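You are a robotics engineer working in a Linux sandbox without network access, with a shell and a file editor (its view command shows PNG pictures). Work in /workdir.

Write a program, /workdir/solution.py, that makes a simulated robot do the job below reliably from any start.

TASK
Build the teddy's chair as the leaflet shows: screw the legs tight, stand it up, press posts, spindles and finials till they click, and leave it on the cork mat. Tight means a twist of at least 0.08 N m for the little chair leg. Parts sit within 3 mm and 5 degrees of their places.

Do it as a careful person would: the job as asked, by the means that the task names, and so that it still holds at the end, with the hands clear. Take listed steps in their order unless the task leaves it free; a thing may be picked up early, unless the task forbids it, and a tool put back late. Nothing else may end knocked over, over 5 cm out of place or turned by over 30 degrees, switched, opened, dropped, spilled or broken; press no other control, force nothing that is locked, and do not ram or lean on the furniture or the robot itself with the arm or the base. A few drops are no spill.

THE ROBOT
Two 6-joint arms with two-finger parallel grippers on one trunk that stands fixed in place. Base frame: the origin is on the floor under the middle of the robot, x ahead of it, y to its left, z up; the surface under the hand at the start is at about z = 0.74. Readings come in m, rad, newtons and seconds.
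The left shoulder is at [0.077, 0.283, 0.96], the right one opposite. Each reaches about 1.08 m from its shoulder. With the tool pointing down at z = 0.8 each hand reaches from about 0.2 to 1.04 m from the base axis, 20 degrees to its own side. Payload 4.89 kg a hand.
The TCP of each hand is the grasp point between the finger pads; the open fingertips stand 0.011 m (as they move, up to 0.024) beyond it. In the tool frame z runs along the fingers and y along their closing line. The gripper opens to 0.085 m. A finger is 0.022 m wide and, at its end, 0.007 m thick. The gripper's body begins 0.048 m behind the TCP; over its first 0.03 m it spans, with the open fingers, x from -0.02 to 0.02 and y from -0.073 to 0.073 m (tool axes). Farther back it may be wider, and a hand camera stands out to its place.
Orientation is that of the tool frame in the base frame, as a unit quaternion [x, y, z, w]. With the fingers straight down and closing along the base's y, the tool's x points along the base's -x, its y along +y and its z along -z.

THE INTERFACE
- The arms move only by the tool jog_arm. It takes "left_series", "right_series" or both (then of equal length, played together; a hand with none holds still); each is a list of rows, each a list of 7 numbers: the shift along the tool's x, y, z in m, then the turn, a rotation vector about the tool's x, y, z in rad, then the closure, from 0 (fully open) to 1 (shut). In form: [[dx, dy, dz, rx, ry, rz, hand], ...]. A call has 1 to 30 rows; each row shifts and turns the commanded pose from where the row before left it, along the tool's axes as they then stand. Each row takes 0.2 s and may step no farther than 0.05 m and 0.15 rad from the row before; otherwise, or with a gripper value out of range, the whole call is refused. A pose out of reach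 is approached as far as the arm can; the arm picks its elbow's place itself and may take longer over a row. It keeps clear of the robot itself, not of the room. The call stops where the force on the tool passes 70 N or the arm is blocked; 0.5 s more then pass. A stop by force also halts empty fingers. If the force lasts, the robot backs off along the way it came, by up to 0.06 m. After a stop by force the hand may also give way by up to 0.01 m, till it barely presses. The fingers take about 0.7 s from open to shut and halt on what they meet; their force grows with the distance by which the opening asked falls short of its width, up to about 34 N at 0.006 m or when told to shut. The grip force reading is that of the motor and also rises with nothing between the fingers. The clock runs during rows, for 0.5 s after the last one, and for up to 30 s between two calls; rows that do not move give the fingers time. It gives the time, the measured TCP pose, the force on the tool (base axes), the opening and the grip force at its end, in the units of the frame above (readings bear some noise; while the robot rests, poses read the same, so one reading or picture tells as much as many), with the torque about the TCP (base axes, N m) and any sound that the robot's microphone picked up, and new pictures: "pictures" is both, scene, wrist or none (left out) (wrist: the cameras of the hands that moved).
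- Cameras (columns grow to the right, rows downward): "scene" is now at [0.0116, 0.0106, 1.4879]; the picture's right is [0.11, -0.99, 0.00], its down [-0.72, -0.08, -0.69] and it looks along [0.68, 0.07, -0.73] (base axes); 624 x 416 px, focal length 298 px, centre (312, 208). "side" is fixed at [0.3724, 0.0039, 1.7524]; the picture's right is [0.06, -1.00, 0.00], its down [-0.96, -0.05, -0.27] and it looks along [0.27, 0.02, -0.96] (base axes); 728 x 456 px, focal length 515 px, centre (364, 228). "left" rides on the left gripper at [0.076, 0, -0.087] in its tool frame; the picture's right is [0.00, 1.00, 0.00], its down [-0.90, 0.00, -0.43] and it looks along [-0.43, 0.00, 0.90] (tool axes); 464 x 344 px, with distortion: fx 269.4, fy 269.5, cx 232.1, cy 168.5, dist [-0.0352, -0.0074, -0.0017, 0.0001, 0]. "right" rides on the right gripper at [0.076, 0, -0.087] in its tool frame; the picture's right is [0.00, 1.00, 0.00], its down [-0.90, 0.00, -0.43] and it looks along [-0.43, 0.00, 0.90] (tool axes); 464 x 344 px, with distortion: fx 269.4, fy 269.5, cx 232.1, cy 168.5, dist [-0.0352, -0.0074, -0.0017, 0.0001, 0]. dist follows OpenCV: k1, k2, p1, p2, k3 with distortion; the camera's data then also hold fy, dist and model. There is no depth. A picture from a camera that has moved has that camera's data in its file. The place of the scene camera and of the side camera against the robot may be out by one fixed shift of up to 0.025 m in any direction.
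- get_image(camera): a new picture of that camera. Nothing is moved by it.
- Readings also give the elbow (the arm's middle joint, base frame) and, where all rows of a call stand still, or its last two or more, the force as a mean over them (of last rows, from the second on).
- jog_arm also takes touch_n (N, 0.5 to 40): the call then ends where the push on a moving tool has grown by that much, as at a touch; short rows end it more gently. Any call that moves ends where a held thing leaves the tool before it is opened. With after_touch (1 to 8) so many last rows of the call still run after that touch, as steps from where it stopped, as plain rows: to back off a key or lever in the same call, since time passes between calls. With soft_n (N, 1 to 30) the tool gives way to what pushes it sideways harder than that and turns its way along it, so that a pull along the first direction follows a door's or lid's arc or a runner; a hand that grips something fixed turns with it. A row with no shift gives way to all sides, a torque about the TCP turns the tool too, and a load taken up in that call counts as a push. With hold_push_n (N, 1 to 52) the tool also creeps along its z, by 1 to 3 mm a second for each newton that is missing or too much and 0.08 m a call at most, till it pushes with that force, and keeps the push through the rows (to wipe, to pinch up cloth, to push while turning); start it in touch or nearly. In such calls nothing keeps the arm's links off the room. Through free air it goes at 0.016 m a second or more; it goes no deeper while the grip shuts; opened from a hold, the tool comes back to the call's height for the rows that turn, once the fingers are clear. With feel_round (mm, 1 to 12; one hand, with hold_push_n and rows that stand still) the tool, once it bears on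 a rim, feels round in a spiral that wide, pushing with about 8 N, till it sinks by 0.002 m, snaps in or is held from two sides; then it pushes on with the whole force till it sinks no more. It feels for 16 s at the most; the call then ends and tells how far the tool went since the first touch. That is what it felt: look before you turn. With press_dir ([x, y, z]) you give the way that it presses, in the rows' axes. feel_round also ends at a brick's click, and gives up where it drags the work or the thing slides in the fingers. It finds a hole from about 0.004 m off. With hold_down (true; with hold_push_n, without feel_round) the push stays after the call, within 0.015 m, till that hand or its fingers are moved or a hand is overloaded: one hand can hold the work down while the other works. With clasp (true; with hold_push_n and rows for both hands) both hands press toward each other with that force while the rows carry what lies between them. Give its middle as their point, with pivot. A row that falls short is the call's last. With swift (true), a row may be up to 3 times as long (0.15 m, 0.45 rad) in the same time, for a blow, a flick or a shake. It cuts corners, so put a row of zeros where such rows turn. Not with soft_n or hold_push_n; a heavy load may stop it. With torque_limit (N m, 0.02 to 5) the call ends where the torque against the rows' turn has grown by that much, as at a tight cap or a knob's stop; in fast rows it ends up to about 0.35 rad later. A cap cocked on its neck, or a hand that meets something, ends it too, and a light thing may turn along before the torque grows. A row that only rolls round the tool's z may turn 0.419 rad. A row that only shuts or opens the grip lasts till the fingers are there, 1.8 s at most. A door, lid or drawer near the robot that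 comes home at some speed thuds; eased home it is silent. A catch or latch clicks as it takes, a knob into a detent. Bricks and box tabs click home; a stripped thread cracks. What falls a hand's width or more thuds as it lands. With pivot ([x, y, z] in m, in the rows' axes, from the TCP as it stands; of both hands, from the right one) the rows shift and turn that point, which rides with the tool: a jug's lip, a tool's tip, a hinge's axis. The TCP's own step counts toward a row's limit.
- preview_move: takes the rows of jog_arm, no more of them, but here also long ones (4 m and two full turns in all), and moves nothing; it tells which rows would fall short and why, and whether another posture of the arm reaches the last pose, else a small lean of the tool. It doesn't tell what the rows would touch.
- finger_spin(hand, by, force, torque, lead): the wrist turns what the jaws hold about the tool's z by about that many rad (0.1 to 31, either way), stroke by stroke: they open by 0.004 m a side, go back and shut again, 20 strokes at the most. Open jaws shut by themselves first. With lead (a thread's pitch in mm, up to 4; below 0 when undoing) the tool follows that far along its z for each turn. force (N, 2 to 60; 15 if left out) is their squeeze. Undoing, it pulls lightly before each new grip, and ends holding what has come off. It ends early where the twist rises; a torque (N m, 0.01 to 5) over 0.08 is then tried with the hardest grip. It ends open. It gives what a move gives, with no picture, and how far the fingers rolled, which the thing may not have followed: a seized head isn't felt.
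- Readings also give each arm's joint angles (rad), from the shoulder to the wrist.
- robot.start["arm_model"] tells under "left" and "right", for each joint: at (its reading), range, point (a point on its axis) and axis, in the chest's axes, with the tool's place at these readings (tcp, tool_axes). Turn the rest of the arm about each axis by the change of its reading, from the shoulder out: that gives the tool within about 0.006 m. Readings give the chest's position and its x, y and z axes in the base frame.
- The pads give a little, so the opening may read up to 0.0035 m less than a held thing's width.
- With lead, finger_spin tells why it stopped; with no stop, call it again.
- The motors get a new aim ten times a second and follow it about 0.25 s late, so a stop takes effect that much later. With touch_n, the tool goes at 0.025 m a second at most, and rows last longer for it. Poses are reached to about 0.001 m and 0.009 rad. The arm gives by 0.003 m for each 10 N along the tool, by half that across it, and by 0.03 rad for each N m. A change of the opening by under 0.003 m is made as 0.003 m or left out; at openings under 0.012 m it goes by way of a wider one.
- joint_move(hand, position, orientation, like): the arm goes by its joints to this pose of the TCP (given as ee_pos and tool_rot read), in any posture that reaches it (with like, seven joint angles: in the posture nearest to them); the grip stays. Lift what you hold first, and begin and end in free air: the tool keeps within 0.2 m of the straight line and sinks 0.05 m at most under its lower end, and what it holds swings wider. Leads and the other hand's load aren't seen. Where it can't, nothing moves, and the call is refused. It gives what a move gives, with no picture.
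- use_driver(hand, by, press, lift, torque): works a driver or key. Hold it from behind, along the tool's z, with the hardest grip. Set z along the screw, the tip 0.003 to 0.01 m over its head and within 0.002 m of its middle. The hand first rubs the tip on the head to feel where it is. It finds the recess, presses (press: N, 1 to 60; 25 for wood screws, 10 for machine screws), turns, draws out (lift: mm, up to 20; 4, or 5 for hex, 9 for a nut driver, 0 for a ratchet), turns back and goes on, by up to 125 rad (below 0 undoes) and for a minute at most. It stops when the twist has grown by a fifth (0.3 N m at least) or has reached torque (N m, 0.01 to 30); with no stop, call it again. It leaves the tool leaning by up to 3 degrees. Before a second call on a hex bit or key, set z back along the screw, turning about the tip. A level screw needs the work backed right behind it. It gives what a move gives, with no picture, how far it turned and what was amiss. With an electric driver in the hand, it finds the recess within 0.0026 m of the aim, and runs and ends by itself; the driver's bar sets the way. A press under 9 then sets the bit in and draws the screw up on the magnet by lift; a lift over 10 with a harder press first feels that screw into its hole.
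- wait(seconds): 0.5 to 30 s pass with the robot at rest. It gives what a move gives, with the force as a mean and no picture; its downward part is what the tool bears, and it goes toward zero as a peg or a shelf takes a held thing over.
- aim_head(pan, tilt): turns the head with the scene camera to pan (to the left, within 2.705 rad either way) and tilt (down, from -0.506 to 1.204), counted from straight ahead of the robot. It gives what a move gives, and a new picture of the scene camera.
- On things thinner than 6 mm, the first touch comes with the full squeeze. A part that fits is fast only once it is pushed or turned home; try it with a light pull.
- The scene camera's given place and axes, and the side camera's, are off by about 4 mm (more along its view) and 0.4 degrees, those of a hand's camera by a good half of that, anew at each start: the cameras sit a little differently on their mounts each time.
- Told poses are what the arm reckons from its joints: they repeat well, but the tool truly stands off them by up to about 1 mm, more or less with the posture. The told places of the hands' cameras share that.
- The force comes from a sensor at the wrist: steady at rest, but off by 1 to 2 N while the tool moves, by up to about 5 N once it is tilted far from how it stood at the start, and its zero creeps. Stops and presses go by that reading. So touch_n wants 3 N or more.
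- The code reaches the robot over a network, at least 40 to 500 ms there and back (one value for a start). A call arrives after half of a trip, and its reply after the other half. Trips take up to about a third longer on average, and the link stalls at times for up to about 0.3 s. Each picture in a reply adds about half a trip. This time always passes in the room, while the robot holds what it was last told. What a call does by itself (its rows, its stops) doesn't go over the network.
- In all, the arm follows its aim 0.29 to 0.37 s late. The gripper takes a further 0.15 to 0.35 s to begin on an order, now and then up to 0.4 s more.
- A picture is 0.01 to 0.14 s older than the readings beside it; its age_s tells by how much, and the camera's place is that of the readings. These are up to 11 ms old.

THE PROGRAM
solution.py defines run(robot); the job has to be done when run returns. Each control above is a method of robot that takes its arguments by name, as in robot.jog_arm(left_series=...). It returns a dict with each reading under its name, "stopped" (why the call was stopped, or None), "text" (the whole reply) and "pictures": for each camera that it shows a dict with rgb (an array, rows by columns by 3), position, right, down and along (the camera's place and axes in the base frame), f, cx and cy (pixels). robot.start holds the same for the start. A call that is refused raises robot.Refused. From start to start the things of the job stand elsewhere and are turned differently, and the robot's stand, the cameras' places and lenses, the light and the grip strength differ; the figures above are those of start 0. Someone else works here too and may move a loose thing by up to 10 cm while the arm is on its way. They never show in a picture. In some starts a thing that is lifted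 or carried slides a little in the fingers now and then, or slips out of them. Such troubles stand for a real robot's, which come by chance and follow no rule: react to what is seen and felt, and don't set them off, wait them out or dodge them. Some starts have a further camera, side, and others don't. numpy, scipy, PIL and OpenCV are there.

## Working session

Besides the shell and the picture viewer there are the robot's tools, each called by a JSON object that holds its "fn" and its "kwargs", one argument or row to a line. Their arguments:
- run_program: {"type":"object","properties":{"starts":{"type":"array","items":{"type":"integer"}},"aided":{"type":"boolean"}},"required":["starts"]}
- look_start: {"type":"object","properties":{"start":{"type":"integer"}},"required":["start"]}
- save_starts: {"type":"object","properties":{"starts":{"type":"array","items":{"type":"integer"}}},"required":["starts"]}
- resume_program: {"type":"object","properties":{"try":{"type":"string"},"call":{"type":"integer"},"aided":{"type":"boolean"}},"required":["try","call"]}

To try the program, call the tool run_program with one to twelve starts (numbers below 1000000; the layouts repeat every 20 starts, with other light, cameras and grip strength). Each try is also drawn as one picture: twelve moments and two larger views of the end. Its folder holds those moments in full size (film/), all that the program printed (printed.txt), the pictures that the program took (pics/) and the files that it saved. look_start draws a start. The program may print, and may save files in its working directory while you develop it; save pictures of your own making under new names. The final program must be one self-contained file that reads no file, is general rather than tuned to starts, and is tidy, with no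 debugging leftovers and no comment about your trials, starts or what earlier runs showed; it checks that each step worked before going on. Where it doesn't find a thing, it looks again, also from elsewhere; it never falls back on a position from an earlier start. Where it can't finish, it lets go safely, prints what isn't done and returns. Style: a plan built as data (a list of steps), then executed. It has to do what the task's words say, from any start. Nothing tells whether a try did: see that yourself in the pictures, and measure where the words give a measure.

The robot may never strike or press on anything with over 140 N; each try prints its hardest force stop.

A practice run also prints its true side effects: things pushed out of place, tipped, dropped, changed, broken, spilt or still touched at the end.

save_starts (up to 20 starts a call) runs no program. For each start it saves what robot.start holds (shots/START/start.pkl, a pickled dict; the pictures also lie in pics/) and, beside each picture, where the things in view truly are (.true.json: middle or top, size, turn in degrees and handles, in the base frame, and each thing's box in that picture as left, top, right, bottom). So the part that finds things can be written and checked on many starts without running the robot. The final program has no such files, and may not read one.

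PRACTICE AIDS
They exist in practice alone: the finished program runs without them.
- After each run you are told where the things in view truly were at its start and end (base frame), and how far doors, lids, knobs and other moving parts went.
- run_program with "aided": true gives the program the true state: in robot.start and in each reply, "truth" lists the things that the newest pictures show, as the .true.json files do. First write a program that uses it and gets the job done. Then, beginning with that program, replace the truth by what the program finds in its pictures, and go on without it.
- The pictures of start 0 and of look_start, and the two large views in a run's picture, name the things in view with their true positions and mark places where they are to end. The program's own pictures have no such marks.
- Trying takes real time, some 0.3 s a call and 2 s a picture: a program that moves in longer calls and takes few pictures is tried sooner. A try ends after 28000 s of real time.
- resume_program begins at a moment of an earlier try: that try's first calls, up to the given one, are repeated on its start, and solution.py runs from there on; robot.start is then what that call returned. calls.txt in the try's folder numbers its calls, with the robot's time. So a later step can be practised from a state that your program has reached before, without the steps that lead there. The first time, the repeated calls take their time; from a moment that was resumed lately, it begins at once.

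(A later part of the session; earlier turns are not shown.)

```bash
cd /workdir && cat dev/p4_bench.py dev/p5_search.py dev/p5z_mover.py
```

```text
# ---------------------------------------------------------------- knowing the table

PARKING_HEIGHT = 1.08


class Bench:
    """What is known of the things on the table, and how the hands get about among them."""

    def __init__(self, robot):
        self.body = Body(robot)
        self.left, self.right = Arm(self.body, "left"), Arm(self.body, "right")
        self.arms = {"left": self.left, "right": self.right}
        self.parts = kit()
        self.trays, self.mat, self.seat = {}, None, None
        self.standing = False

    def other(self, arm):
        return self.right if arm is self.left else self.left

    def holder_of(self, part):
        return next((arm for arm in self.arms.values() if arm.load is part), None)

    def frame_of(self, part):
        arm = self.holder_of(part)
        if arm:
            return arm.tool @ arm.held
        if part.fitted:
            return (self.seat @ OTHER_FACE if self.standing and part.kind is LEG else self.seat) @ part.home
        return part.stray or self.trays[part.tray] @ part.slot

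    def parts_on_seat(self):
        return [part for part in self.parts if part.fitted and (part.kind is not LEG or not self.standing)]

    def solids(self, but=()):
        """The parts whose places are known, as shapes with frames."""
        return [(part.kind.shape, self.frame_of(part)) for part in self.parts if not part.lost and part not in but]

    def seat_solid(self):
        return SEAT_FACE if self.standing else SEAT_UNDERSIDE, self.seat

    def floors(self):
        return [(TABLE_TOP, Frame()), (MAT, self.mat), *((TRAY, tray) for tray in self.trays.values())]

    def chair_model(self):
        members = self.parts_on_seat()
        return Model([(self.seat_solid()[0], Frame())] + [(part.kind.shape, part.home) for part in members],
                     self.solids([part for part in self.parts if part.fitted]))

    def skyline(self):
        """The height of the highest thing that stands on the table."""
        return max(self.seat.origin[2], *(part.kind.extent(self.frame_of(part))[1] for part in self.parts
                                          if not part.lost and not self.holder_of(part)))

    def clear_height(self, arm):
        """The height at which the hand, with what it carries, passes over everything."""
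        below = [FINGER_REACH]
        if arm.load:
            below += [-arm.load.kind.extent(Frame(axes=axes) @ arm.held)[0] for axes in (arm.tool.axes, pointing_down())]
        return self.skyline() + max(below) + 20 * MM

    def go(self, arm, target):
        if not self.other(arm).has_chair:
            self.park(self.other(arm))
        arm.travel(target, self.clear_height(arm))

    def park(self, arm):
        place = Frame([0.5, arm.sign * 0.5, PARKING_HEIGHT], pointing_down())
        if not arm.is_at(place):
            arm.travel(place, max(PARKING_HEIGHT, self.clear_height(arm) if self.seat else 0))

    def survey(self):
        """Finds the mat and the trays roughly, with the head camera."""
        self.park(self.left)
        self.park(self.right)
        for pan, tilt in ((0.0, 0.85), (0.2, 0.7), (-0.2, 1.0)):
            view = View(self.body.do("aim_head", pan=pan, tilt=tilt)["pictures"]["scene"])
            chart = Map(view, np.array([0.7, 0, TABLE + 10 * MM]), np.array([0.3, 0.75]), 4 * MM)
            middle = chart.seen & np.all(np.abs(chart.points[..., :2] - [0.72, 0]) < [0.2, 0.55], axis=-1)
            blue, green = (tint - np.median(tint[middle]) for tint in tints(chart.rgb))
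            mat, share = match_rectangle(chart, (green < -0.14) & (blue < -0.15), MAT_SIZE)
            shares = [share]
            for arm in (self.left, self.right):
                side = arm.sign * (chart.points[..., 1] - mat.origin[1]) > 0
                tray, share = match_rectangle(chart, (blue > 0.35) & (green < blue) & side, TRAY_SIZE)
                self.trays[arm.side] = tray.at_height(TRAY_TOP)
                shares.append(share)
            log("survey", mat, self.trays, np.array(shares))
            if min(shares) > 0.4:
                self.mat = mat.at_height(MAT_TOP)
                self.seat = self.mat.raised(SEAT_THICKNESS)
                return
        raise Trouble("the mat and the trays are not to be seen")

    def find_seat(self, arm):
        """Looks for the seat all about where it was, from one place after another."""
        for aside in (0, 90, -90):
            place = self.seat.shifted(mm(0, aside, 0)).at_height(max(self.clear_height(arm), 1.0 + 0.06 * self.standing))
            self.go(arm, arm.within_reach(Frame(place.origin, pointing_down(arm.bearing(place.origin)))))
            view = arm.look()
            fit = find_level([view], self.chair_model(), self.seat, 130 * MM, 44)
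            fit = max((find_level([view], self.chair_model(), fit.frame @ Frame.level((0, 0, 0), yaw), 6 * MM, 2, FLOATING)
                       for yaw in (0, 180)), key=lambda found: found.share)
            log("find seat", fit, self.seat)
            if fit.share > 0.55:
                self.seat = fit.frame.at_height(self.seat.origin[2])
                return
        raise Trouble("the seat is not to be seen")

    def calibrate(self, side):
        """Finds how a hand camera truly sits, from views of the seat's holes all round."""
        arm = self.arms[side]
        arm.aim_opening(FULL_OPENING)
        self.find_seat(arm)
        views, sights = [], []
        for yaw, height in ((-70, 190), (-120, 95), (0, 95), (120, 95), (70, 190)):
            axes = pointing_down(arm.bearing(self.seat.origin) + yaw)
            arm.travel(arm.within_reach(Frame(self.seat.origin + mm(0, 0, height), axes)), 0.0)
            view = arm.look()
            seat = find_level([view], Model.of(SEAT_UNDERSIDE), self.seat, 15 * MM, 2, FLOATING).frame
            for k, hole in enumerate(LEG_HOLES * [1, 1, 0], 1):
                fit = fit_outline([view], Model.of(SEAT_UNDERSIDE, groups=slice(k, k + 1)), seat, SHIFT, (2.5, 1.5))
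                if fit.shares[0] > 0.8:
                    sights.append((view, hole, view.project(fit.frame(hole))))
            views.append(view)
        check(len(sights) >= 12, "too few of the seat's holes were seen")

        def unpack(values):
            mount = Frame(CAMERA_PLACE + values[:3], CAMERA_AXES @ Rotation.from_rotvec(values[3:6]).as_matrix())
            return mount, self.seat @ Frame.level([*values[6:8], 0], np.degrees(values[8]))

        def misses(values):
            mount, seat = unpack(values)
            errors = [view.project(seat(hole), view.tool @ mount) - pixel for view, hole, pixel in sights]
            return np.r_[np.ravel(errors), values[:3] * 0.2 / (2 * MM), values[3:6] * 0.2 / 0.005]

        result = least_squares(misses, np.zeros(9), loss="soft_l1", f_scale=0.3, x_scale=MM)
        log("calib", arm.side, len(sights), result.x[:3] / MM, np.degrees(result.x[3:6]), np.percentile(np.abs(result.fun), [50, 80, 100]))
        check(np.percentile(np.abs(result.fun), 80) < 0.6, "the views of the seat do not agree")
        arm.mount, self.seat = unpack(result.x)
        for view in views:
            view.camera = view.tool @ arm.mount
        fit = find_level(views, Model.of(MAT), self.mat, 60 * MM, 6)
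        log("mat", fit, self.seat); truth()
        if fit.share > 0.3:
            self.mat = fit.frame

    def find_tray(self, side):
        arm = self.arms[side]
        for aside in (0, 80, -80):
            tray = self.trays[side]
            self.go(arm, arm.within_reach(Frame(tray(mm(0, aside, 240)), pointing_down(tray.yaw, -15))))
            view = arm.look()
            chart = Map(view, tray.origin, 0.25, 2.5 * MM)
            blue, green = tints(chart.rgb)
            warm = np.percentile(blue[chart.seen], 35)
            tray, _ = match_rectangle(chart, (blue > warm + 0.35) & (green - blue < 0.4), TRAY_SIZE)
            fit = find_level([view], Model.of(TRAY, self.solids()), tray, 12 * MM, 4)
            log("tray", side, fit)
            if fit.share > 0.5:
                self.trays[side] = fit.frame
                return
        raise Trouble(f"the {side} tray is not to be seen")

    def follow_seat(self, arm, view):
        """Tells whether the view shows the seat about where it was; if not, looks for it."""
        fit = find_level([view], self.chair_model(), self.seat, 10 * MM, 6)
        log("seat", round(fit.share, 2), fit.frame, self.seat.local(fit.frame.origin) / MM)
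        if fit.share > 0.55:
            self.seat = fit.frame
        else:
            self.find_seat(arm)
        return fit.share > 0.55


# ---------------------------------------------------------------- looking for a part that went astray

COLUMN = UP * np.arange(0, 0.3, 0.025)[:, None]


def fit_freely(views, kind, frame, blinds):
    """Fits a part in any attitude near this one, either way round."""
    model, fits = Model.of(kind.shape, blinds), []
    free = range(5) if kind.round else range(6)
    lengthwise = frame.axes @ kind.lengthwise
    for reversal in kind.reversals:
        found = frame @ reversal
        for _ in range(2):
            found, _ = search_outline(views, model, [found], lengthwise * np.arange(-12, 13)[:, None] * MM)
            found = fit_outline(views, model, found, free, (3, 2)).frame
        fit = fit_outline(views, model, found, free, (1.5, 1.2))
        fits.append((rate_outline(views, model, fit.frame, np.zeros((1, 3)))[0] + fit.share, fit))
    log("freely", [(round(float(r), 2), round(float(f.share), 2)) for r, f in fits])
    return max(fits, key=lambda rated: rated[0])[1]


class Finder(Bench):
    """Looks for lost parts."""

    def free_arms(self):
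        return [arm for arm in self.arms.values() if not arm.load and not arm.has_chair]

    def obstacles(self, near, but=()):
        """What stands about near this point, the other hand included where it has the chair."""
        solids = [self.seat_solid(), *self.solids(but)]
        solids += [(HAND_SHAPE, arm.tool) for arm in self.arms.values() if arm.has_chair]
        return [(shape, frame) for shape, frame in solids if shape.distance(frame.local(near)) < 0.4]

    def leaflet(self):
        return [(LEAFLET, Frame(self.mat.origin + LEAFLET_FROM_MAT))]

    def lookouts(self):
        """Hands and places from which all of the table within reach is seen, under the seat too."""
        places = []
        for arm in self.free_arms():
            seat, tray = (frame.at_height(TABLE).origin for frame in (self.seat, self.trays[arm.side]))
            aside = mm(0, arm.sign, 0)
            for point, yaw, pitch in ((tray - 30 * aside, 0, -15), (seat + 60 * aside, -80, 5), (seat, -15, 12),
                                      (tray + 200 * aside, 0, -15), (tray + mm(240, 0, 0), 0, 10),
                                      (tray - 140 * aside - mm(90, 0, 0), 0, -15)):
                place = outlook(point, arm.sign * yaw, pitch, 0.46)
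                places.append((point, arm, arm.within_reach(place.at_height(max(place.origin[2], self.clear_height(arm))))))
        return places

    def vantages(self, part, frame):
        """A hand and two places, well apart, from which it sees much of the part from nearby."""
        line, lengthwise = frame(part.kind.line()), frame.axes @ part.kind.lengthwise
        centre = line.mean(axis=0)
        obstacles, options = self.obstacles(centre, [part]), []
        solids = obstacles + self.floors() + self.leaflet()
        nearest = max(0.14, 1.15 * part.kind.length)
        for arm, yaw, pitch in itertools.product(self.free_arms(), range(0, 360, 30), (-15, 5, 25)):
            for distance in nearest * 1.25 ** np.arange(7):
                place = outlook(centre, yaw, pitch, distance)
                if arm.reaches(place) and arm.room(solids, place, FULL_OPENING, self.descent(arm, place)) > 15 * MM:
                    eye = place(CAMERA_PLACE)
                    seen = in_sight(obstacles, line, eye, -MM).mean()
                    options.append((seen ** 2 / distance, arm, place, np.cross(unit(eye - centre), lengthwise)))
                    break
        pairs = [(min(a[0], b[0]) * min(np.linalg.norm(np.cross(a[3], b[3])), 0.7), a[1], [a[2], b[2]])
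                 for a, b in itertools.combinations(options, 2) if a[1] is b[1]]
        check(pairs, f"a {part.kind.name} lies out of reach")
        return max(pairs, key=lambda pair: pair[0])[1:]

    def descent(self, arm, place):
        """The shifts through which the hand comes down to this place."""
        top = arm.within_reach(place.at_height(max(place.origin[2], self.clear_height(arm))))
        return np.linspace(0, 1, 2 + int(top.distance_to(place) / 0.025))[:, None] * (top.origin - place.origin)

    def look_closely(self, part, frame):
        arm, places = self.vantages(part, frame)
        views = []
        for place in places:
            arm.aim_opening(FULL_OPENING)
            self.go(arm, place)
            views.append(arm.look())
        fit = fit_freely(views, part.kind, frame, self.obstacles(frame.origin, [part]) + self.floors()[2:])
        log("closely", arm.side, fit); true_part(part, fit.frame)
        return fit

    def search(self, part):
        """Gives the frame of a part that has strayed."""
        kind = part.kind
        fit = None if part.lost else self.look_closely(part, part.stray)
        if not fit or fit.share < 0.5:
            part.lost = True
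            fit = self.look_closely(part, dev_find(self, part))
        check(fit.share > 0.4, f"a {kind.name} is not to be found")
        frame = kind.likest(fit.frame, Frame())
        if kind.stands and frame.tilt < (8 if kind.round else 2.5):
            frame = Frame.level(frame(kind.shape.centre) - kind.shape.centre, frame.yaw)
        part.stray, part.lost = frame, False
        return frame


# ---------------------------------------------------------------- carrying the chair

class Mover(Finder):
    """Takes the chair by one of its parts and sets it down elsewhere."""

    def lift_chair(self, arm, height):
        if not arm.has_chair:
            arm.has_chair, arm.held = True, arm.tool.inverse() @ self.seat
        arm.slide(UP * height, 5 * MM)
        log("lifted", arm.reading("force"), arm.reading("ft_torque")); truth()

    def lower_chair(self, arm, place):
        """Lowers the chair, which hangs a little over this place, until it rests."""
        check(arm.lower_to((place @ arm.held.inverse()).origin[2] - 12 * MM, pace=2 * MM), "the chair found no rest")
        log("down", (arm.tool @ arm.held).origin / MM - place.origin / MM); truth()
        self.seat = place

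    def carry_chair(self, arm, place, height=30 * MM):
        self.lift_chair(arm, height)
        arm.move(place.raised(height) @ arm.held.inverse(), pace=10 * MM, swing=0.05)
        self.lower_chair(arm, place)

    def release_chair(self, arm):
        arm.has_chair = False
        arm.grip(arm.opening + 20 * MM)
        arm.back_off(90 * MM)

    def handles(self):
        """Grips by which the standing chair can be lifted, in the seat's frame, with their widths."""
        rail = [part for part in self.parts_on_seat() if part.kind is RAIL]
        if rail:
            return [(rail[0].home @ like @ RAIL.grip, RAIL.width) for like in RAIL.likenesses()]
        return [(Frame(post.home(mm(0, 0, 120)), pointing_down(np.degrees(np.arctan2(*post.home.origin[1::-1])) + side)),
                 BACK_POST.width) for post in self.parts_on_seat() if post.kind is BACK_POST for side in (90, -90)]

    def take_chair(self, arm, place):
        """Grips the standing chair so that this hand can carry it to the place."""
        handles = [handle for handle in self.handles() if all(arm.reaches(seat @ handle[0])
                                                              for seat in (self.seat, place.raised(30 * MM)))]
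        check(handles, "the chair offers the hand nothing to lift it by")
        grip, width = max(handles, key=lambda handle: arm.sign * self.seat(handle[0].origin)[1]
                          - 0.1 * MM * abs(arm.posture(self.seat @ handle[0]).twist))
        arm.aim_opening(width + 16 * MM)
        self.go(arm, arm.within_reach((self.seat @ grip).raised(70 * MM)))
        check(self.follow_seat(arm, arm.look()), "the chair has moved")
        arm.move(arm.within_reach((self.seat @ grip).raised(52 * MM)), pace=0.02)
        check(not arm.creep_to(self.seat @ grip, touch=3), "something is in the way of the hand")
        arm.settle(self.seat @ grip)
        check(abs(arm.grip(0) - width) < 2.5 * MM, "the hand did not get a good hold of the chair")

    def draw_chair_aside(self, points):
        """Moves the chair as far from these points as there is room for; gives the hand that still has it."""
        feet = np.concatenate([LEG.line() + leg.home.origin for leg in self.parts[:4]])
        chair = self.seat(np.r_[OTHER_FACE(feet), SEAT_FACE.rim])
        solids = self.floors()[2:] + self.leaflet() + self.solids([p for p in self.parts if p.fitted or p.stray])
        level = points * [1, 1, 0] + self.seat.origin * UP
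        shifts = [shift for shift in grid(0.08, 0.2, 0, step=0.01)
                  if np.min(chair[:len(feet), 0]) + shift[0] > self.mat.origin[0] - 0.16
                  and clearance(solids, chair + np.linspace(0.5, 1, 3)[:, None, None] * shift) > 18 * MM]
        shift = max(shifts, key=lambda shift: np.minimum(SEAT_FACE.distance(self.seat.local(level - shift) - UP * MM), 0.08).mean()
                    + 0.02 * abs(shift[1]) - 0.05 * np.linalg.norm(shift), default=np.zeros(3))
        arm = self.left if shift[1] > 0 else self.right
        log("aside", shift / MM)
        self.take_chair(arm, self.seat.shifted(shift))
        self.carry_chair(arm, self.seat.shifted(shift))
        return arm
```

```bash
cd /workdir && cat dev/p6_handling.py
```

```text
# ---------------------------------------------------------------- getting a part into a hand

# Grip is the tool's frame in the part's; withdrawal the shift after which the way up is free.
Grasp = namedtuple("Grasp", "cost arm grip opening withdrawal")
PAD = 11 * MM
HOP = UP * 6 * MM


def across(kind, side, way, pitch=0):
    """Tool axes, in the part's frame, for a hand that comes from this side, and the width it meets."""
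    ahead = way * kind.lengthwise
    closing = np.cross(-side, ahead)
    width = 2 * (kind.shape.half[0] if kind.round else kind.shape.half @ np.abs(closing))
    return np.c_[ahead, closing, -side] @ turn("y", pitch), width


def sides(kind, first, step):
    return Rotation.from_rotvec(np.radians(np.arange(0, 360, step))[:, None] * kind.lengthwise).apply(first)


def side_holds(kind, way, pitch):
    """Costs and places of the TCP, along the part and along the tool's x and z, for pads that cross it."""
    cos, sin = np.cos(np.radians(pitch)), np.sin(np.radians(abs(pitch)))
    for spot, depth in itertools.product(kind.spots - kind.middle, mm(3, 4, 5.5, 7.5, 10)):
        tip = (depth - PAD * sin) / cos
        contact = PAD / cos + min(PAD / cos, tip / sin if pitch else 1.0)
        if min(kind.length / 2 - abs(spot) + contact / 2, contact) > 4.5 * MM:
            yield (12 * MM / depth + abs(spot) / 0.1,
                   spot + way * np.sign(pitch) * (PAD / cos - contact / 2), 0.0, tip - FINGER_REACH)


def end_holds(kind, way, pitch):
    """The same for pads that lie along one end of the part."""
    usual = kind.shape.top - kind.hold + FINGER_REACH / 2 if kind.round else 40 * MM
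    for inset, aside in itertools.product((*mm(6, 14, 26), usual), mm(0, 7, -7)):
        if 4 * MM < inset < kind.length / 2 + 5 * MM:
            yield (1 + 8 * MM / inset + abs(aside) / (5 * MM),
                   way * np.sign(pitch) * (inset - kind.length / 2), aside, -FINGER_REACH / 2)


def grips_on(kind, frame):
    """Grips from above on a part that is at this frame, each with a cost and the width to be gripped."""
    top = kind.nearest_side(frame.axes[2] * [1, 1, not kind.round] + 1e-9)
    for side, way, pitch in itertools.product(sides(kind, top, 12 if kind.round else 90), (1, -1), range(-90, 91, 15)):
        axes, width = across(kind, side, way, pitch)
        lean = 180 - Frame(axes=frame.axes @ axes).tilt
        if lean < 50 and (way > 0 or abs(pitch) < 90):
            for cost, along, x, z in (side_holds if abs(pitch) < 50 else end_holds)(kind, way, pitch):
                origin = kind.shape.centre + along * kind.lengthwise + axes @ [x, 0, z]
                yield cost + lean / 25 + min(abs(pitch), 90 - abs(pitch)) / 45, Frame(origin, axes), width


def can_meet(given, opening, taking, width):
    """Whether two hands can have these grips on a part at once, roughly square to each other."""
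    return (-0.35 < taking.axes[:, 2] @ given.axes[:, 2] < 0.55
            and gap_between(given, opening, taking, width + 18 * MM) > 2 * MM)


def usual_taking(kind, given, opening):
    """The usual grip, or one a little off it, that a second hand can take while the first has this one."""
    shifts = mm([0, 0, 0], [0, 0, 4], [0, 0, 9.5]) if kind.round else np.outer((0, 7, -7, 14, -14), mm(1, 0, 0))
    facing = kind.spun("z", np.degrees(np.arctan2(*given.axes[1::-1, 2]))) if kind.round else Frame()
    grips = (facing @ like @ kind.grip.shifted(shift) for shift in shifts for like in kind.likenesses())
    return next((grip for grip in grips if can_meet(given, opening, grip, kind.width)), None)


def passing_taking(kind, given, opening):
    """A grip across a round part that a second hand can take, and from which it can pass it back."""
    first = unit(given.axes[:, 1] * [1, 1, 0])
    for spot, side in itertools.product(kind.spots if kind.round else (), sides(kind, first, 90)):
        axes, width = across(kind, side, -1)
        grip = Frame(spot * kind.lengthwise + side * FINGER_REACH / 2, axes)
        if can_meet(given, opening, grip, width) and usual_taking(kind, grip, width):
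            return grip
    return None


def taking_grip(kind, given, opening):
    return usual_taking(kind, given, opening) or passing_taking(kind, given, opening)


def detour(kind, grip, width):
    """The cost of getting from this grip to the usual one."""
    if kind.is_usual(grip):
        return 0
    return 3 if usual_taking(kind, grip, width) else 6 if passing_taking(kind, grip, width) else 8


class Handler(Mover):
    """Takes parts up, from their slots or from wherever they have come to lie."""

    def fetch(self, part):
        """Gets the part into a hand in the usual grip, unless it turns out to be in its place."""
        for _ in range(10):
            arm = self.holder_of(part)
            if part.fitted or arm and arm.holds_properly():
                return
            if arm and taking_grip(part.kind, arm.held.inverse(), arm.opening):
                self.hand_over(arm)
            elif arm:
                self.lay_aside(arm)
            elif part.stray:
                self.retrieve(part)
            else:
                self.pick(part)
        raise Trouble(f"a {part.kind.name} does not come to hand")

    def grip_for(self, part, frame):
        """The part's usual grip, or the opposite one where the wrist cannot turn that far."""
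        if abs(self.arms[part.hand].posture(frame @ part.kind.grip).twist) < ROLL_RANGE:
            return part.kind.grip
        return Frame.level((0, 0, 0), 180) @ part.kind.grip

    def locate(self, part):
        """Looks at the part from above and gives its frame, or None if it is not there."""
        arm, kind = self.arms[part.hand], part.kind
        guess = self.frame_of(part)
        above = guess @ self.grip_for(part, guess).at_height(max(kind.shape.top + 45 * MM, 110 * MM))
        self.go(arm, arm.within_reach(above))
        view = arm.look()
        tray = self.trays[part.tray]
        fit = fit_outline([view], Model.of(TRAY, self.solids()), tray)
        log("tray", round(fit.share, 2), (fit.frame(part.slot.origin) - tray(part.slot.origin)) / MM)
        if fit.share > 0.6:
            self.trays[part.tray] = fit.frame
        guess = self.frame_of(part)
        blinds = self.obstacles(guess.origin, [part]) + self.floors()[2:]
        fit = find_level([view], Model.of(kind.shape, blinds), guess, 6 * MM, 0 if kind.round else 6)
        log("part", kind.name, round(fit.share, 2), guess.local(fit.frame.origin) / MM, round(wrap(fit.frame.yaw - guess.yaw), 2))
        if fit.share < 0.45:
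            return None
        return guess if kind.round and guess.distance_to(fit.frame) < 1.5 * MM else fit.frame

    def pick(self, part):
        """Takes a part from its slot."""
        arm, kind = self.arms[part.hand], part.kind
        arm.aim_opening(kind.width + 18 * MM)
        frame = self.locate(part)
        if frame is None:
            tray = self.trays[part.tray]
            self.find_tray(part.tray)
            if tray.distance_to(self.trays[part.tray]) < 4 * MM:
                part.stray, part.lost = self.frame_of(part), True
            return
        grip = self.grip_for(part, frame)
        arm.move(frame @ grip.at_height(max(kind.shape.top, kind.hold) + FINGER_REACH + 8 * MM), pace=0.025)
        check(not arm.lower_to((frame @ grip).origin[2], touch=6, pace=4 * MM), f"something is in the way of a {kind.name}")
        arm.settle(frame @ grip)
        width = arm.grip(0)
        log("grip", width)
        check(abs(width - kind.width) < 2.5 * MM, f"the hand did not get a good hold of a {kind.name}")
        arm.take_hold(part, frame, grip)
        arm.slide(UP * 24 * MM, 6 * MM)

    def let_go(self, arm, part):
        top = part.kind.extent(self.frame_of(part))[1]
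        arm.grip(arm.opening + 14 * MM)
        arm.load = None
        arm.slide(UP * max(top + FINGER_REACH + 12 * MM - arm.tool.origin[2], 20 * MM), 20 * MM)

    def retrieve(self, part):
        """Finds a part that has strayed and takes it up as it lies, drawing the chair aside if need be."""
        frame = self.search(part)
        home = self.seat @ part.home
        if (self.standing and np.abs(home.local(frame.origin) / [1, 1, 2]).max() < 2 * MM
                and part.kind.likest(frame, home).angle_to(home) < 6):
            part.fitted = True
            return
        grasp = self.plan_grasp(part, frame)
        if grasp:
            self.take_up(part, frame, grasp)
            return
        check(self.standing, f"a {part.kind.name} lies where no hand gets at it")
        if not self.handles():
            self.swap_with_twin(part)
            return
        place = self.seat
        holder = self.draw_chair_aside(frame(part.kind.line()))
        frame = self.search(part)
        grasp = self.plan_grasp(part, frame)
        if grasp:
            self.take_up(part, frame, grasp)
        helper = self.other(holder)
        self.go(helper, helper.within_reach(Frame(self.trays[helper.side].origin, helper.tool.axes)
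                                            .at_height(self.clear_height(helper))))
        self.carry_chair(holder, place)
        self.release_chair(holder)
        check(grasp, f"a {part.kind.name} lies where no hand gets at it")

    def swap_with_twin(self, part):
        """Lets a like part, still in its slot, take this one's turn."""
        twins = [twin for twin in self.parts if twin.kind is part.kind and not twin.fitted and not twin.stray]
        check(twins, f"a {part.kind.name} lies where no hand gets at it")
        part.slot, part.stray, twins[0].stray = twins[0].slot, None, part.stray

    def plan_grasp(self, part, frame):
        """The best way to take the part as it lies; one that the other hand can follow is best."""
        kind, line = part.kind, frame(part.kind.line())
        centre, lengthwise = line.mean(axis=0), frame.axes @ kind.lengthwise
        floors, obstacles = self.floors(), self.obstacles(centre, [part])
        if centre[2] > self.seat.origin[2]:
            floors.append(obstacles.pop(0))
        withdrawals = [shift * lengthwise for shift in mm(0, 40, -40, 80, -80, 120, -120)]
        withdrawals = [(shift, path) for shift, path in ((shift, np.linspace(0, 1, 9)[:, None] * (shift + HOP))
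                                                        for shift in withdrawals)
                       if clearance(obstacles + floors, line + np.r_[path[1:], path[-1] + COLUMN][:, None]) > 2 * MM]
        best = None
        for cost, grip, width in sorted(grips_on(kind, frame), key=lambda option: option[0]):
            if best and cost > best.cost:
                break
            tool, opening = frame @ grip, width + 12 * MM
            for arm in self.free_arms():
                if not arm.reaches(tool) or arm.room(floors, tool, opening) < 0 or arm.room(obstacles, tool, opening) < 0:
                    continue
                for shift, path in withdrawals:
                    path = np.r_[path, path[-1] + self.descent(arm, tool.shifted(path[-1]))]
                    room = arm.room(obstacles, tool, opening, path)
                    if room > 0 and arm.reaches(tool.shifted(shift)) and arm.room(floors, tool, opening, path) >= 0:
                        total = (cost + max(0, 12 * MM - room) / (3 * MM) + np.linalg.norm(shift) / 0.03
                                 + 6 * (arm.room(self.leaflet(), tool, opening, path) < 0)
                                 + detour(kind, grip, width))
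                        if not best or total < best.cost:
                            best = Grasp(total, arm, grip, opening, shift)
                        break
        if best: log("grasp", round(best.cost, 1), best.arm.side, best.grip.origin / MM, best.grip.axes[:, 2], best.withdrawal / MM, best.arm.posture(frame @ best.grip)[:2])
        return best

    def take_up(self, part, frame, grasp):
        arm, tool = grasp.arm, frame @ grasp.grip
        entry = tool.shifted(grasp.withdrawal + HOP)
        arm.aim_opening(grasp.opening)
        self.go(arm, entry.raised(45 * MM))
        arm.settle(entry.raised(45 * MM), tolerance=MM)
        check(not arm.creep_to(entry), f"something is in the way of a {part.kind.name}")
        if arm.creep_to(tool, touch=3.5, pace=2 * MM):
            check(arm.tool.distance_to(tool) < 4 * MM, f"something is in the way of a {part.kind.name}")
            arm.slide(UP * 1.5 * MM, 2 * MM)
        else:
            arm.settle(tool)
        width = arm.grip(0)
        log("grip", width, (arm.tool.origin - tool.origin) / MM)
        check(4 * MM < width < grasp.opening - 9 * MM, f"the hand did not get a good hold of a {part.kind.name}")
        arm.take_hold(part, frame, grasp.grip)
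        arm.move(entry, entry.raised(30 * MM), pace=8 * MM)

    def lay_aside(self, arm):
        """Puts what the hand holds down on the free table beside its tray."""
        part, kind = arm.load, arm.load.kind
        up = kind.nearest_side(arm.held.local(arm.held.origin - UP))
        ahead = kind.lengthwise if abs(up @ kind.lengthwise) < 0.5 else np.eye(3)[0]
        resting = Frame(axes=[ahead, np.cross(up, ahead), up])
        resting = resting.shifted(-resting(kind.shape.centre) * [1, 1, 0] - UP * kind.extent(resting)[0])
        spot = (self.trays[arm.side] @ Frame(mm(-10, arm.sign * 180, 0))).at_height(TABLE)
        solids, options = self.obstacles(spot.origin, [part]), []
        for yaw in (0, 180, 25, -25, 155, -155, 50, -50, 130, -130):
            frame = spot.turned("z", yaw) @ resting
            tool = frame @ arm.held.inverse()
            if (arm.reaches(tool) and (kind.round or frame.tilt > 45 or arm.reaches(frame @ kind.grip))
                    and arm.room(solids, tool, 40 * MM, self.descent(arm, tool)) > 10 * MM):
                options.append((frame, tool))
        check(options, f"there is no room to put a {kind.name} down")
        frame, tool = options[0]
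        self.go(arm, tool.raised(45 * MM))
        touched = arm.lower_to(tool.origin[2] - 8 * MM, pace=2.5 * MM)
        log("laid", touched, (arm.tool.origin - tool.origin) / MM)
        part.stray = frame
        self.let_go(arm, part)

    def meeting_place(self, giver, given, taking):
        """The part's frame in free air at which both hands, leaning toward each other, reach it."""
        taker, kind = self.other(giver), giver.load.kind
        down, leftward = (unit(given.axes[:, 2] + sign * taking.axes[:, 2]) for sign in (1, -1))
        leftward *= -giver.sign
        upright = Frame(axes=[np.cross(down, leftward), leftward, -down])
        upright = upright.shifted(-upright((given.origin + taking.origin) / 2))
        first, last = self.trays["left"].origin, self.mat.origin * [1, 0, 0] - mm(60, 0, 0)
        for share, yaw in itertools.product(np.linspace(0, 1, 9), (0, 20, -20, 40, -40)):
            frame = Frame.level(first + share * (last - first), yaw).at_height(self.skyline() + 0.11) @ upright
            if (giver.reaches(frame @ given) and taker.reaches(frame @ taking, ROLL_RANGE - 35)
                    and taker.reaches((frame @ taking).backed(0.12))):
                return frame
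        raise Trouble(f"the hands cannot meet to pass a {kind.name}")

    def hand_over(self, giver):
        """The other hand looks at the part in this one and takes it over."""
        part, kind, taker = giver.load, giver.load.kind, self.other(giver)
        given = giver.held.inverse()
        grip = taking_grip(kind, given, giver.opening)
        frame = self.meeting_place(giver, given, grip)
        self.go(giver, frame @ given)
        away = max(-grip.local(kind.line())[:, 2].min(), 0) + FINGER_REACH + 45 * MM
        views = []
        taker.aim_opening(FULL_OPENING)
        for yaw in (-35, 35):
            taker.travel((frame @ grip).backed(away).turned("z", yaw), 0.0)
            views.append(taker.look())
        self.examine(giver, views)
        frame, grip = giver.tool @ giver.held, taking_grip(kind, giver.held.inverse(), giver.opening)
        check(grip, f"a {kind.name} has slid too far to be passed on")
        taker.aim_opening(max(kind.width, 15 * MM) + 18 * MM)
        taker.travel((frame @ grip).backed(away), 0.0)
        taker.move((frame @ grip).backed(away - 25 * MM), pace=0.015)
        taker.settle((frame @ grip).backed(away - 25 * MM))
        check(not taker.creep_to(frame @ grip), f"something is in the way of a {kind.name}")
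        taker.settle(frame @ grip)
        width = taker.grip(0)
        log("taken", width, taker.reading("force"), giver.reading("force"))
        check(4 * MM < width and (abs(width - kind.width) < 3 * MM or not kind.is_usual(grip)),
              f"the hand did not get a good hold of a {kind.name}")
        giver.load = None
        taker.take_hold(part, frame, grip)
        giver.grip(giver.opening + 14 * MM)
        giver.back_off(max(-given.local(kind.line())[:, 2].min(), 0) + 60 * MM)

    def examine(self, arm, views):
        """Finds how the part sits in this hand, from the other hand's views."""
        kind, tool = arm.load.kind, arm.tool
        fingers = [(FINGER, tool @ Frame([0, side * (arm.opening / 2 + 4 * MM), 0])) for side in (1, -1)]
        model = Model.of(kind.shape, fingers)
        pad = tool @ Frame(UP * 16 * MM)
        frames = [pad.turned("y", pitch) @ pad.inverse() @ tool @ arm.held for pitch in range(-12, 13, 3)]
        shifts = grid(*(3 * MM + 18 * MM * kind.lengthwise), step=1.5 * MM) @ frames[4].axes.T
        frame, _ = search_outline(views, model, frames, shifts)
        fit = fit_outline(views, model, frame, range(5 if kind.round else 6), (2.5, 1.5, 1, 1))
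        log("examined", round(fit.share, 2), frames[4].local(fit.frame.origin) / MM, frames[4].angle_to(fit.frame)); true_part(arm.load, fit.frame)
        check(fit.share > 0.4, f"a {kind.name} is not seen well in the hand")
        arm.held = tool.inverse() @ fit.frame
```

```bash
cd /workdir && cat dev/p7_fitting.py dev/p8_job.py
```

```text
# ---------------------------------------------------------------- fitting a part

STROKE = 2.8
THREAD_TURN, THREAD_DEPTH = 25.1, 4 * MM
SNAP_DEPTH = 2 * MM


class Fitter(Handler):
    """Puts parts on the chair."""

    def tool_at_home(self, part):
        return self.seat @ part.home @ self.arms[part.hand].held.inverse()

    def follow_load(self, arm, view):
        """Sees how the part now sits in the fingers."""
        kind, frame = arm.load.kind, view.tool @ arm.held
        if kind is LEG:
            fit = fit_outline([view], Model.of(LEG_COLLAR_SHAPE), frame, SHIFT, (2.5, 1.5, 1))
            log("collar", fit.share, (fit.frame.origin - frame.origin) / MM)
            frame = fit.frame if fit.share > 0.5 else frame
        elif not kind.round:
            model = Model.of(kind.shape)
            frame, _ = search_outline([view], model, [frame], grid(24 * MM, 0, 0, step=MM) @ frame.axes.T)
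            fit = fit_outline([view], model, frame, (0, 1, 4, 5), (3, 1.5, 1))
            log("held", round(fit.share, 2), fit.shares, arm.held.origin / MM, (view.tool @ arm.held).local(fit.frame.origin) / MM, fit.frame.angle_to(frame))
            check(fit.share > 0.45, f"a {kind.name} does not sit well in the hand")
            if kind is ARMREST:
                frame = fit_outline([view], Model.of(kind.shape, groups=slice(2, 4)), fit.frame, SHIFT, (1, 0.8)).frame
            else:
                slide = (view.tool @ arm.held).local(fit.frame.origin) * [1, 0, 0]
                frame = view.tool @ arm.held @ Frame(slide * (abs(slide[0]) > 1.5 * MM))
        arm.held = view.tool.inverse() @ frame
        truth(arm)

    def bring(self, part):
        """Holds the part a little over its place, with both freshly seen."""
        arm = self.arms[part.hand]
        for _ in range(2):
            self.go(arm, arm.within_reach(self.tool_at_home(part).raised(part.kind.lead + 22 * MM)))
            view = arm.look()
            if self.follow_seat(arm, view):
                break
        else:
            raise Trouble("the seat is not seen well enough")
        self.follow_load(arm, view)
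        above = self.tool_at_home(part).raised(part.kind.lead + 5 * MM)
        arm.move(above.raised(10 * MM), pace=0.02)
        arm.settle(above.raised(10 * MM), arm.held.origin, MM)
        if not arm.lower_to(above.origin[2], pace=3 * MM):
            arm.settle(above, arm.held.origin, 0.35 * MM if part.kind is LEG else 0.6 * MM, tries=8)

    def set_in(self, part, rest):
        """Brings the part and lowers it until it rests about so high over its place."""
        arm = self.arms[part.hand]
        self.bring(part)
        home = self.tool_at_home(part).origin[2]
        free = arm.reading("force")[2]
        touched = arm.lower_to(home - 3 * MM)
        log("touch", touched, (arm.tool.origin - self.tool_at_home(part).origin) / MM)
        if touched and arm.tool.origin[2] > home + rest + 2.5 * MM:
            arm.play([arm.row()] * 6, hold_push_n=8, feel_round=3)
            log("felt", (arm.tool.origin - self.tool_at_home(part).origin) / MM)
        if not touched or arm.tool.origin[2] > home + rest + 2.5 * MM:
            if part.kind.round:
                self.gauge(part)
            raise Trouble(f"a {part.kind.name} did not go in")
        return free

    def gauge(self, part):
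        """Touches down beside the part's place, to feel how far it sticks out of the fingers."""
        arm = self.arms[part.hand]
        place = self.seat @ part.home
        inward = self.seat.axes @ unit(part.home.origin * ([0, -1, 0] if part.kind is FINIAL else [-1, -1, 0]))
        arm.slide(UP * (part.kind.lead + 6 * MM), 6 * MM)
        arm.slide(inward * 16 * MM, 6 * MM)
        if arm.lower_to(self.tool_at_home(part).origin[2] - 8 * MM):
            slide = arm.tool(arm.held.origin)[2] + part.kind.shape.bottom - place.origin[2]
            log("gauge", slide / MM)
            if abs(slide) > 1.5 * MM:
                arm.held = arm.held.raised(slide)

    def take_by_leg(self, arm, leg, yaw):
        """Grips a leg of the upturned chair, with the tool so turned against the seat."""
        grip = Frame(leg.home(LEG.grip.origin), pointing_down(yaw))
        arm.aim_opening(45 * MM)
        self.go(arm, arm.within_reach((self.seat @ grip).raised(85 * MM)))
        check(self.follow_seat(arm, arm.look()), "the seat has moved")
        arm.move((self.seat @ grip).raised(70 * MM), pace=0.025)
        check(not arm.creep_to(self.seat @ grip, touch=6), "something is in the way of a leg")
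        arm.settle(self.seat @ grip)
        return abs(arm.grip(0) - LEG.width) < 2.5 * MM

    def screw_in(self, part):
        """Turns a leg in, stroke by stroke, until the twist stops the hand."""
        self.fetch(part)
        arm, turned = self.arms[part.hand], 0.0
        if part.fitted:
            held = self.take_by_leg(arm, part, 0)
        else:
            self.set_in(part, THREAD_DEPTH)
            part.fitted, arm.load, held = True, None, True
        home = self.seat @ part.home @ LEG.grip
        for _ in range(9):
            if not held:
                part.stray, part.fitted, part.lost = self.frame_of(part), False, True
                raise Trouble("a leg did not stay in its hole")
            start = arm.roll
            tight = arm.play(arm.rolling(STROKE - start), hold_push_n=9, torque_limit=0.16)["stopped"]
            turned += arm.roll - start
            log("turned", round(turned, 2), (arm.tool.origin - home.origin) / MM, arm.reading("ft_torque"), tight)
            if tight and arm.tool.origin[2] < home.origin[2] + 2 * MM:
                return self.let_go(arm, part)
            arm.grip(30 * MM)
            arm.play(arm.rolling(-STROKE - arm.roll))
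            rise = THREAD_DEPTH * max(0, 1 - turned / THREAD_TURN)
            arm.settle(Frame(home.origin + UP * rise, pointing_down(arm.tool.yaw)))
            held = abs(arm.grip(0) - LEG.width) < 2.5 * MM
        raise Trouble("a leg did not come tight")

    def press_in(self, part):
        """Presses the part until it clicks: by the grip, then with shut fingers on its top."""
        self.fetch(part)
        arm, clicks = self.arms[part.hand], self.body.clicks
        if not part.fitted:
            free = self.set_in(part, SNAP_DEPTH)
            self.press(arm, (13, 21), clicks, free)
            part.fitted = True
            self.let_go(arm, part)
        if self.body.clicks == clicks:
            top = part.home @ part.kind.grip.at_height(part.kind.shape.top + FINGER_REACH)
            arm.aim_opening(40 * MM)
            self.go(arm, arm.within_reach((self.seat @ top).raised(16 * MM)))
            check(self.follow_seat(arm, arm.look()), "the chair has moved")
            top = self.seat @ top
            arm.grip(0)
            arm.move(top.raised(8 * MM))
            arm.settle(top.raised(8 * MM))
            free = arm.reading("force")[2]
            if not arm.lower_to(top.origin[2] - 4 * MM):
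                part.stray, part.fitted, part.lost = self.frame_of(part), False, True
                raise Trouble(f"a {part.kind.name} is not in its place")
            self.press(arm, (25, 33, 42, 52), clicks, free)
            arm.slide(UP * 20 * MM, 10 * MM)
        check(self.body.clicks > clicks, f"a {part.kind.name} did not click")

    def press(self, arm, forces, clicks, free):
        for force in forces:
            if self.body.clicks > clicks:
                break
            arm.push(force)
            log("push", force, arm.tool.origin / MM, arm.reading("force"))
        arm.ease_off(free)

    def thread_on(self, part):
        """Lowers an armrest over its back post, aiming through its hole, and onto its arm post."""
        self.fetch(part)
        if part.fitted:
            return
        arm = self.arms[part.hand]
        self.bring(part)
        post = self.seat @ part.home @ Frame(BIG_HOLE - UP * ARMREST_HEIGHT)

        def over(height, aside=(0, 0)):
            return post @ Frame([*aside, height] - BIG_HOLE) @ arm.held.inverse()

        def height():
            return post.local(arm.tool(hole))[2]

        hole = arm.held(BIG_HOLE)
        arm.lower_to(over(140 * MM).origin[2], touch=3)
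        view = arm.look()
        self.follow_load(arm, view)
        hole = arm.held(BIG_HOLE)
        peg = Model.of(POST_HEAD_SHAPE, [(ARMREST_SHAPE, view.tool @ arm.held)])
        fit = fit_outline([view], peg, post, SHIFT, (1.5, 1, 0.8))
        log("peg", round(fit.share, 2), post.local(fit.frame.origin) / MM)
        if fit.share > 0.6 and post.distance_to(fit.frame) < 1.5 * MM:
            post = fit.frame
        arm.lower_to(over(RAIL_HEIGHT + 3 * MM).origin[2], touch=3)
        angles = np.radians(np.arange(0, 360, 60))
        for aside in [(0, 0), (0, 0), *0.6 * MM * np.c_[np.cos(angles), np.sin(angles)]]:
            arm.settle(over(RAIL_HEIGHT + 2.5 * MM, aside), hole, 0.25 * MM, tries=10)
            free, blocked = arm.upward_force(), False
            while height() > RAIL_HEIGHT - 2.5 * MM and not blocked:
                blocked = arm.upward_force(0.8 * MM) - free > 1.2
                trace("step", post.local(arm.tool(hole)) / MM)
            log("thread", post.local(arm.tool(hole)) / MM, blocked)
            if not blocked:
                break
            arm.slide(UP * 2.5 * MM, 3 * MM)
        check(not blocked, "an armrest does not pass over its post")
        for _ in range(3):
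            arm.lower_to(over(ARMREST_HEIGHT - 3 * MM).origin[2], touch=3, pace=2 * MM)
            log("down", post.local(arm.tool(hole)) / MM, arm.reading("force")[2] - free)
            if height() < ARMREST_HEIGHT + 2 * MM:
                break
        check(height() < ARMREST_HEIGHT + 2 * MM, "an armrest did not go down onto its posts")
        self.press(arm, (8,), self.body.clicks, free)
        part.fitted = True
        self.let_go(arm, part)

    def lay_on(self, part):
        """Sets the top rail onto the posts and spindles."""
        self.fetch(part)
        if part.fitted:
            return
        arm = self.arms[part.hand]
        free = self.set_in(part, 0.0)
        self.press(arm, (10,), self.body.clicks, free)
        part.fitted = True
        self.let_go(arm, part)


# ---------------------------------------------------------------- moving the whole chair

ELBOW_UP = [0.0, 0.0, 0.0, 1.8, 1.8, 1.57, 0.0]
HAND_LEVEL = [0.0, 0.0, 0.0, 2.0, 0.4, -1.57, 1.57]
LEVEL_STATION = np.array([0.55, 0.35, PARKING_HEIGHT])
SEAT_EDGE = mm(45, 0, -9)


class Job(Fitter):
    """Moves and turns the chair, looks it over, and puts things right after trouble."""

    def draw_near(self):
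        """Brings the seat nearer where the left arm could not work at all of its holes."""
        arm, place = self.left, self.seat
        far = min(self.parts[:4], key=lambda leg: arm.spare_reach(place(leg.home.origin)))
        hover = place @ far.home @ LEG.grip.raised(LEG.lead + 25 * MM)
        shift = arm.within_reach(hover, 12 * MM).origin - hover.origin
        if np.linalg.norm(shift) < 3 * MM:
            return
        check(self.take_by_leg(arm, self.parts[0], 40), "the hand did not get a good hold of a leg")
        self.carry_chair(arm, self.seat.shifted(shift), 8 * MM)
        self.release_chair(arm)

    def border(self, chair, shifts=np.zeros((1, 3))):
        """How far within the mat's edge the feet of the standing chair are, so shifted."""
        feet = self.mat.local(chair(LEG_HOLES) + shifts[:, None])[..., :2]
        return (MAT_SIZE / 2 - np.abs(feet)).min(axis=(1, 2))

    def standing_place(self):
        """Where on the mat both arms reach the standing chair, its back toward the robot."""
        shifts = grid(60 * MM, 60 * MM, 0, step=5 * MM)
        places = []
        for yaw in range(145, 190, 5):
            chair = Frame.level(self.mat.origin + UP * (LEG_SHAPE.top + SEAT_THICKNESS), yaw)
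            spare = np.min([self.arms[part.hand].spare_reach(
                chair(part.home.origin) + UP * (part.kind.hold + part.kind.lead + 22 * MM) + shifts)
                for part in self.parts[4:]], axis=0)
            merit = self.border(chair, shifts) + 3 * np.minimum(spare - 14 * MM, 0) - abs(yaw - 165) * 0.2 * MM
            places.append((merit.max(), chair.shifted(shifts[np.argmax(merit)])))
        return max(places, key=lambda place: place[0])[1]

    def lift_by_leg(self, hanging):
        """The right hand takes the upturned chair by a front leg and brings it to this frame."""
        arm, options = self.right, []
        for leg, side, change in itertools.product(self.parts[0:3:2], (90, -90), (0, -360)):
            yaw = np.degrees(np.arctan2(*leg.home.origin[1::-1])) + side
            change += (hanging.yaw - self.seat.yaw) % 360
            grip = Frame(leg.home(LEG.grip.origin), pointing_down(yaw))
            start, end = (arm.posture(seat @ grip) for seat in (self.seat, hanging))
            twists = start.twist, start.twist + change + wrap(end.twist - start.twist - change)
            options.append((np.abs(twists).max() + 180 * (min(start.spare, end.spare) < 10 * MM), leg, yaw, change))
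        worst, leg, yaw, change = min(options, key=lambda option: option[0])
        log("hang", worst, yaw, change)
        check(self.take_by_leg(arm, leg, yaw), "the hand did not get a good hold of a leg")
        self.left.swing_to(Frame(LEVEL_STATION, pointing_down(-20, 90) @ turn("z", 90)), HAND_LEVEL)
        self.lift_chair(arm, 30 * MM)
        start = self.seat.at_height(hanging.origin[2])
        arm.move(*[Frame.level(start.origin + share * (hanging.origin - start.origin), start.yaw + share * change)
                   @ arm.held.inverse() for share in np.linspace(0, 1, 7)], pace=0.025)

    def stand_up(self):
        """The right hand lifts the chair by a leg; the left takes the seat's edge and turns it over."""
        left, right = self.left, self.right
        if not self.standing:
            chair = self.standing_place()
            hanging = chair.at_height(0.88)
            self.lift_by_leg(hanging)
            edge = Frame(hanging(SEAT_EDGE), pointing_down(chair.yaw - 180, 90) @ turn("z", 90))
            left.aim_opening(60 * MM)
            left.move(edge.backed(0.1).at_height(PARKING_HEIGHT), edge.backed(0.1))
            left.look(); truth()
            check(not right.is_empty, "the right hand lost the chair")
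            left.move(edge, pace=0.02)
            check(abs(left.grip(0) - SEAT_THICKNESS) < 2.5 * MM, "the left hand did not get hold of the seat")
            log("grip", left.opening, left.reading("force"), right.reading("force")); truth()
            left.has_chair, left.held, right.has_chair = True, edge.inverse() @ hanging @ OTHER_FACE, False
            right.grip(45 * MM)
            right.back_off(80 * MM)
            self.park(right)
            left.move(edge.at_height(0.93), pace=0.02)
            left.play([left.row(spin=(0, 0, np.pi / 20))] * 20)
            log("rolled", left.opening); truth()
            above = (chair @ left.held.inverse()).raised(10 * MM)
            left.move(above, pace=0.02)
            left.settle(above, tolerance=MM)
            self.standing = True
            self.lower_chair(left, chair)
            self.release_chair(left)
            self.swing_upright(left)
        self.find_seat(right)

    def swing_upright(self, arm):
        """Brings the level hand back to its usual posture."""
        rolled = 90 * np.sign(arm.tool.axes[2, 1] * (pointing_down(0, 90) @ turn("z", 90))[2, 1])
        arm.move(arm.tool.at_height(max(PARKING_HEIGHT, self.skyline() + 0.1)),
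                 Frame(LEVEL_STATION, pointing_down(-20, 90) @ turn("z", rolled)))
        arm.swing_to(Frame([0.5, 0.5, PARKING_HEIGHT], pointing_down()), ELBOW_UP)

    def inspect(self):
        self.find_seat(self.left)
        self.park(self.left)
        truth()

    def recover(self):
        """Takes stock after trouble, and gets the hands clear, keeping only a rod that is well held."""
        for arm in sorted(self.arms.values(), key=lambda arm: bool(arm.load or arm.has_chair)):
            part = arm.load
            arm.rest()
            if part and arm.is_empty:
                part.stray, part.lost, arm.load = self.frame_of(part), True, None
            if arm.has_chair and not arm.is_empty:
                arm.lower_to(TABLE, pace=3 * MM)
            arm.has_chair = False
            if not arm.load and arm.closure > 0.99:
                arm.grip(arm.opening + 14 * MM)
            if abs(arm.tool.tilt - 90) < 20:
                arm.back_off(90 * MM)
                self.swing_upright(arm)
            elif not arm.load and arm.tool.tilt < 170:
                arm.back_off(70 * MM)
            if self.seat and self.clear_height(arm) > arm.tool.origin[2]:
                arm.move(arm.tool.raised(20 * MM), arm.within_reach(arm.tool.at_height(self.clear_height(arm))), pace=0.015)
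        for arm in self.arms.values():
            if arm.load and not (arm.holds_properly() and not arm.load.kind.stands):
                self.lay_aside(arm)


# ---------------------------------------------------------------- the plan

Step = namedtuple("Step", "name action arguments")
ATTEMPTS = 7


def make_plan(job):
    ways = {LEG: ("screw in", job.screw_in), ARMREST: ("put on", job.thread_on), RAIL: ("put on", job.lay_on)}
    fitting = []
    for number, part in enumerate(job.parts, 1):
        verb, action = ways.get(part.kind, ("press in", job.press_in))
        fitting.append(Step(f"{verb} part {number} ({part.kind.name})", action, (part,)))
    return [
        Step("find the mat and the trays", job.survey, ()),
        Step("set up the right camera", job.calibrate, ("right",)),
        Step("find the right tray", job.find_tray, ("right",)),
        Step("set up the left camera", job.calibrate, ("left",)),
        Step("find the left tray", job.find_tray, ("left",)),
        fitting[0],
        Step("bring the seat within reach", job.draw_near, ()),
        *fitting[1:4],
        Step("stand the chair up", job.stand_up, ()),
        *fitting[4:],
        Step("look the chair over", job.inspect, ()),
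    ]


def carry_out(job, step):
    for attempt in range(ATTEMPTS):
        try:
            if attempt:
                job.recover()
            step.action(*step.arguments)
            return True
        except Trouble as trouble:
            print(f"{step.name}: {trouble}")
            log("TROUBLE"); truth(wide=True)
    return False


def run(robot):
    job = Job(robot)
    plan = make_plan(job)
    start = restore(job)
    for index, step in enumerate(plan):
        if index < start: continue
        DEV["index"] = index
        log("STEP", index, step.name)
        if not carry_out(job, step):
            print("Not done:", "; ".join(step.name for step in plan[index:]))
            return
        checkpoint(index + 1)
        if index >= DEV.get("last", 99): return
    print("The chair is built and stands on the mat.")
```

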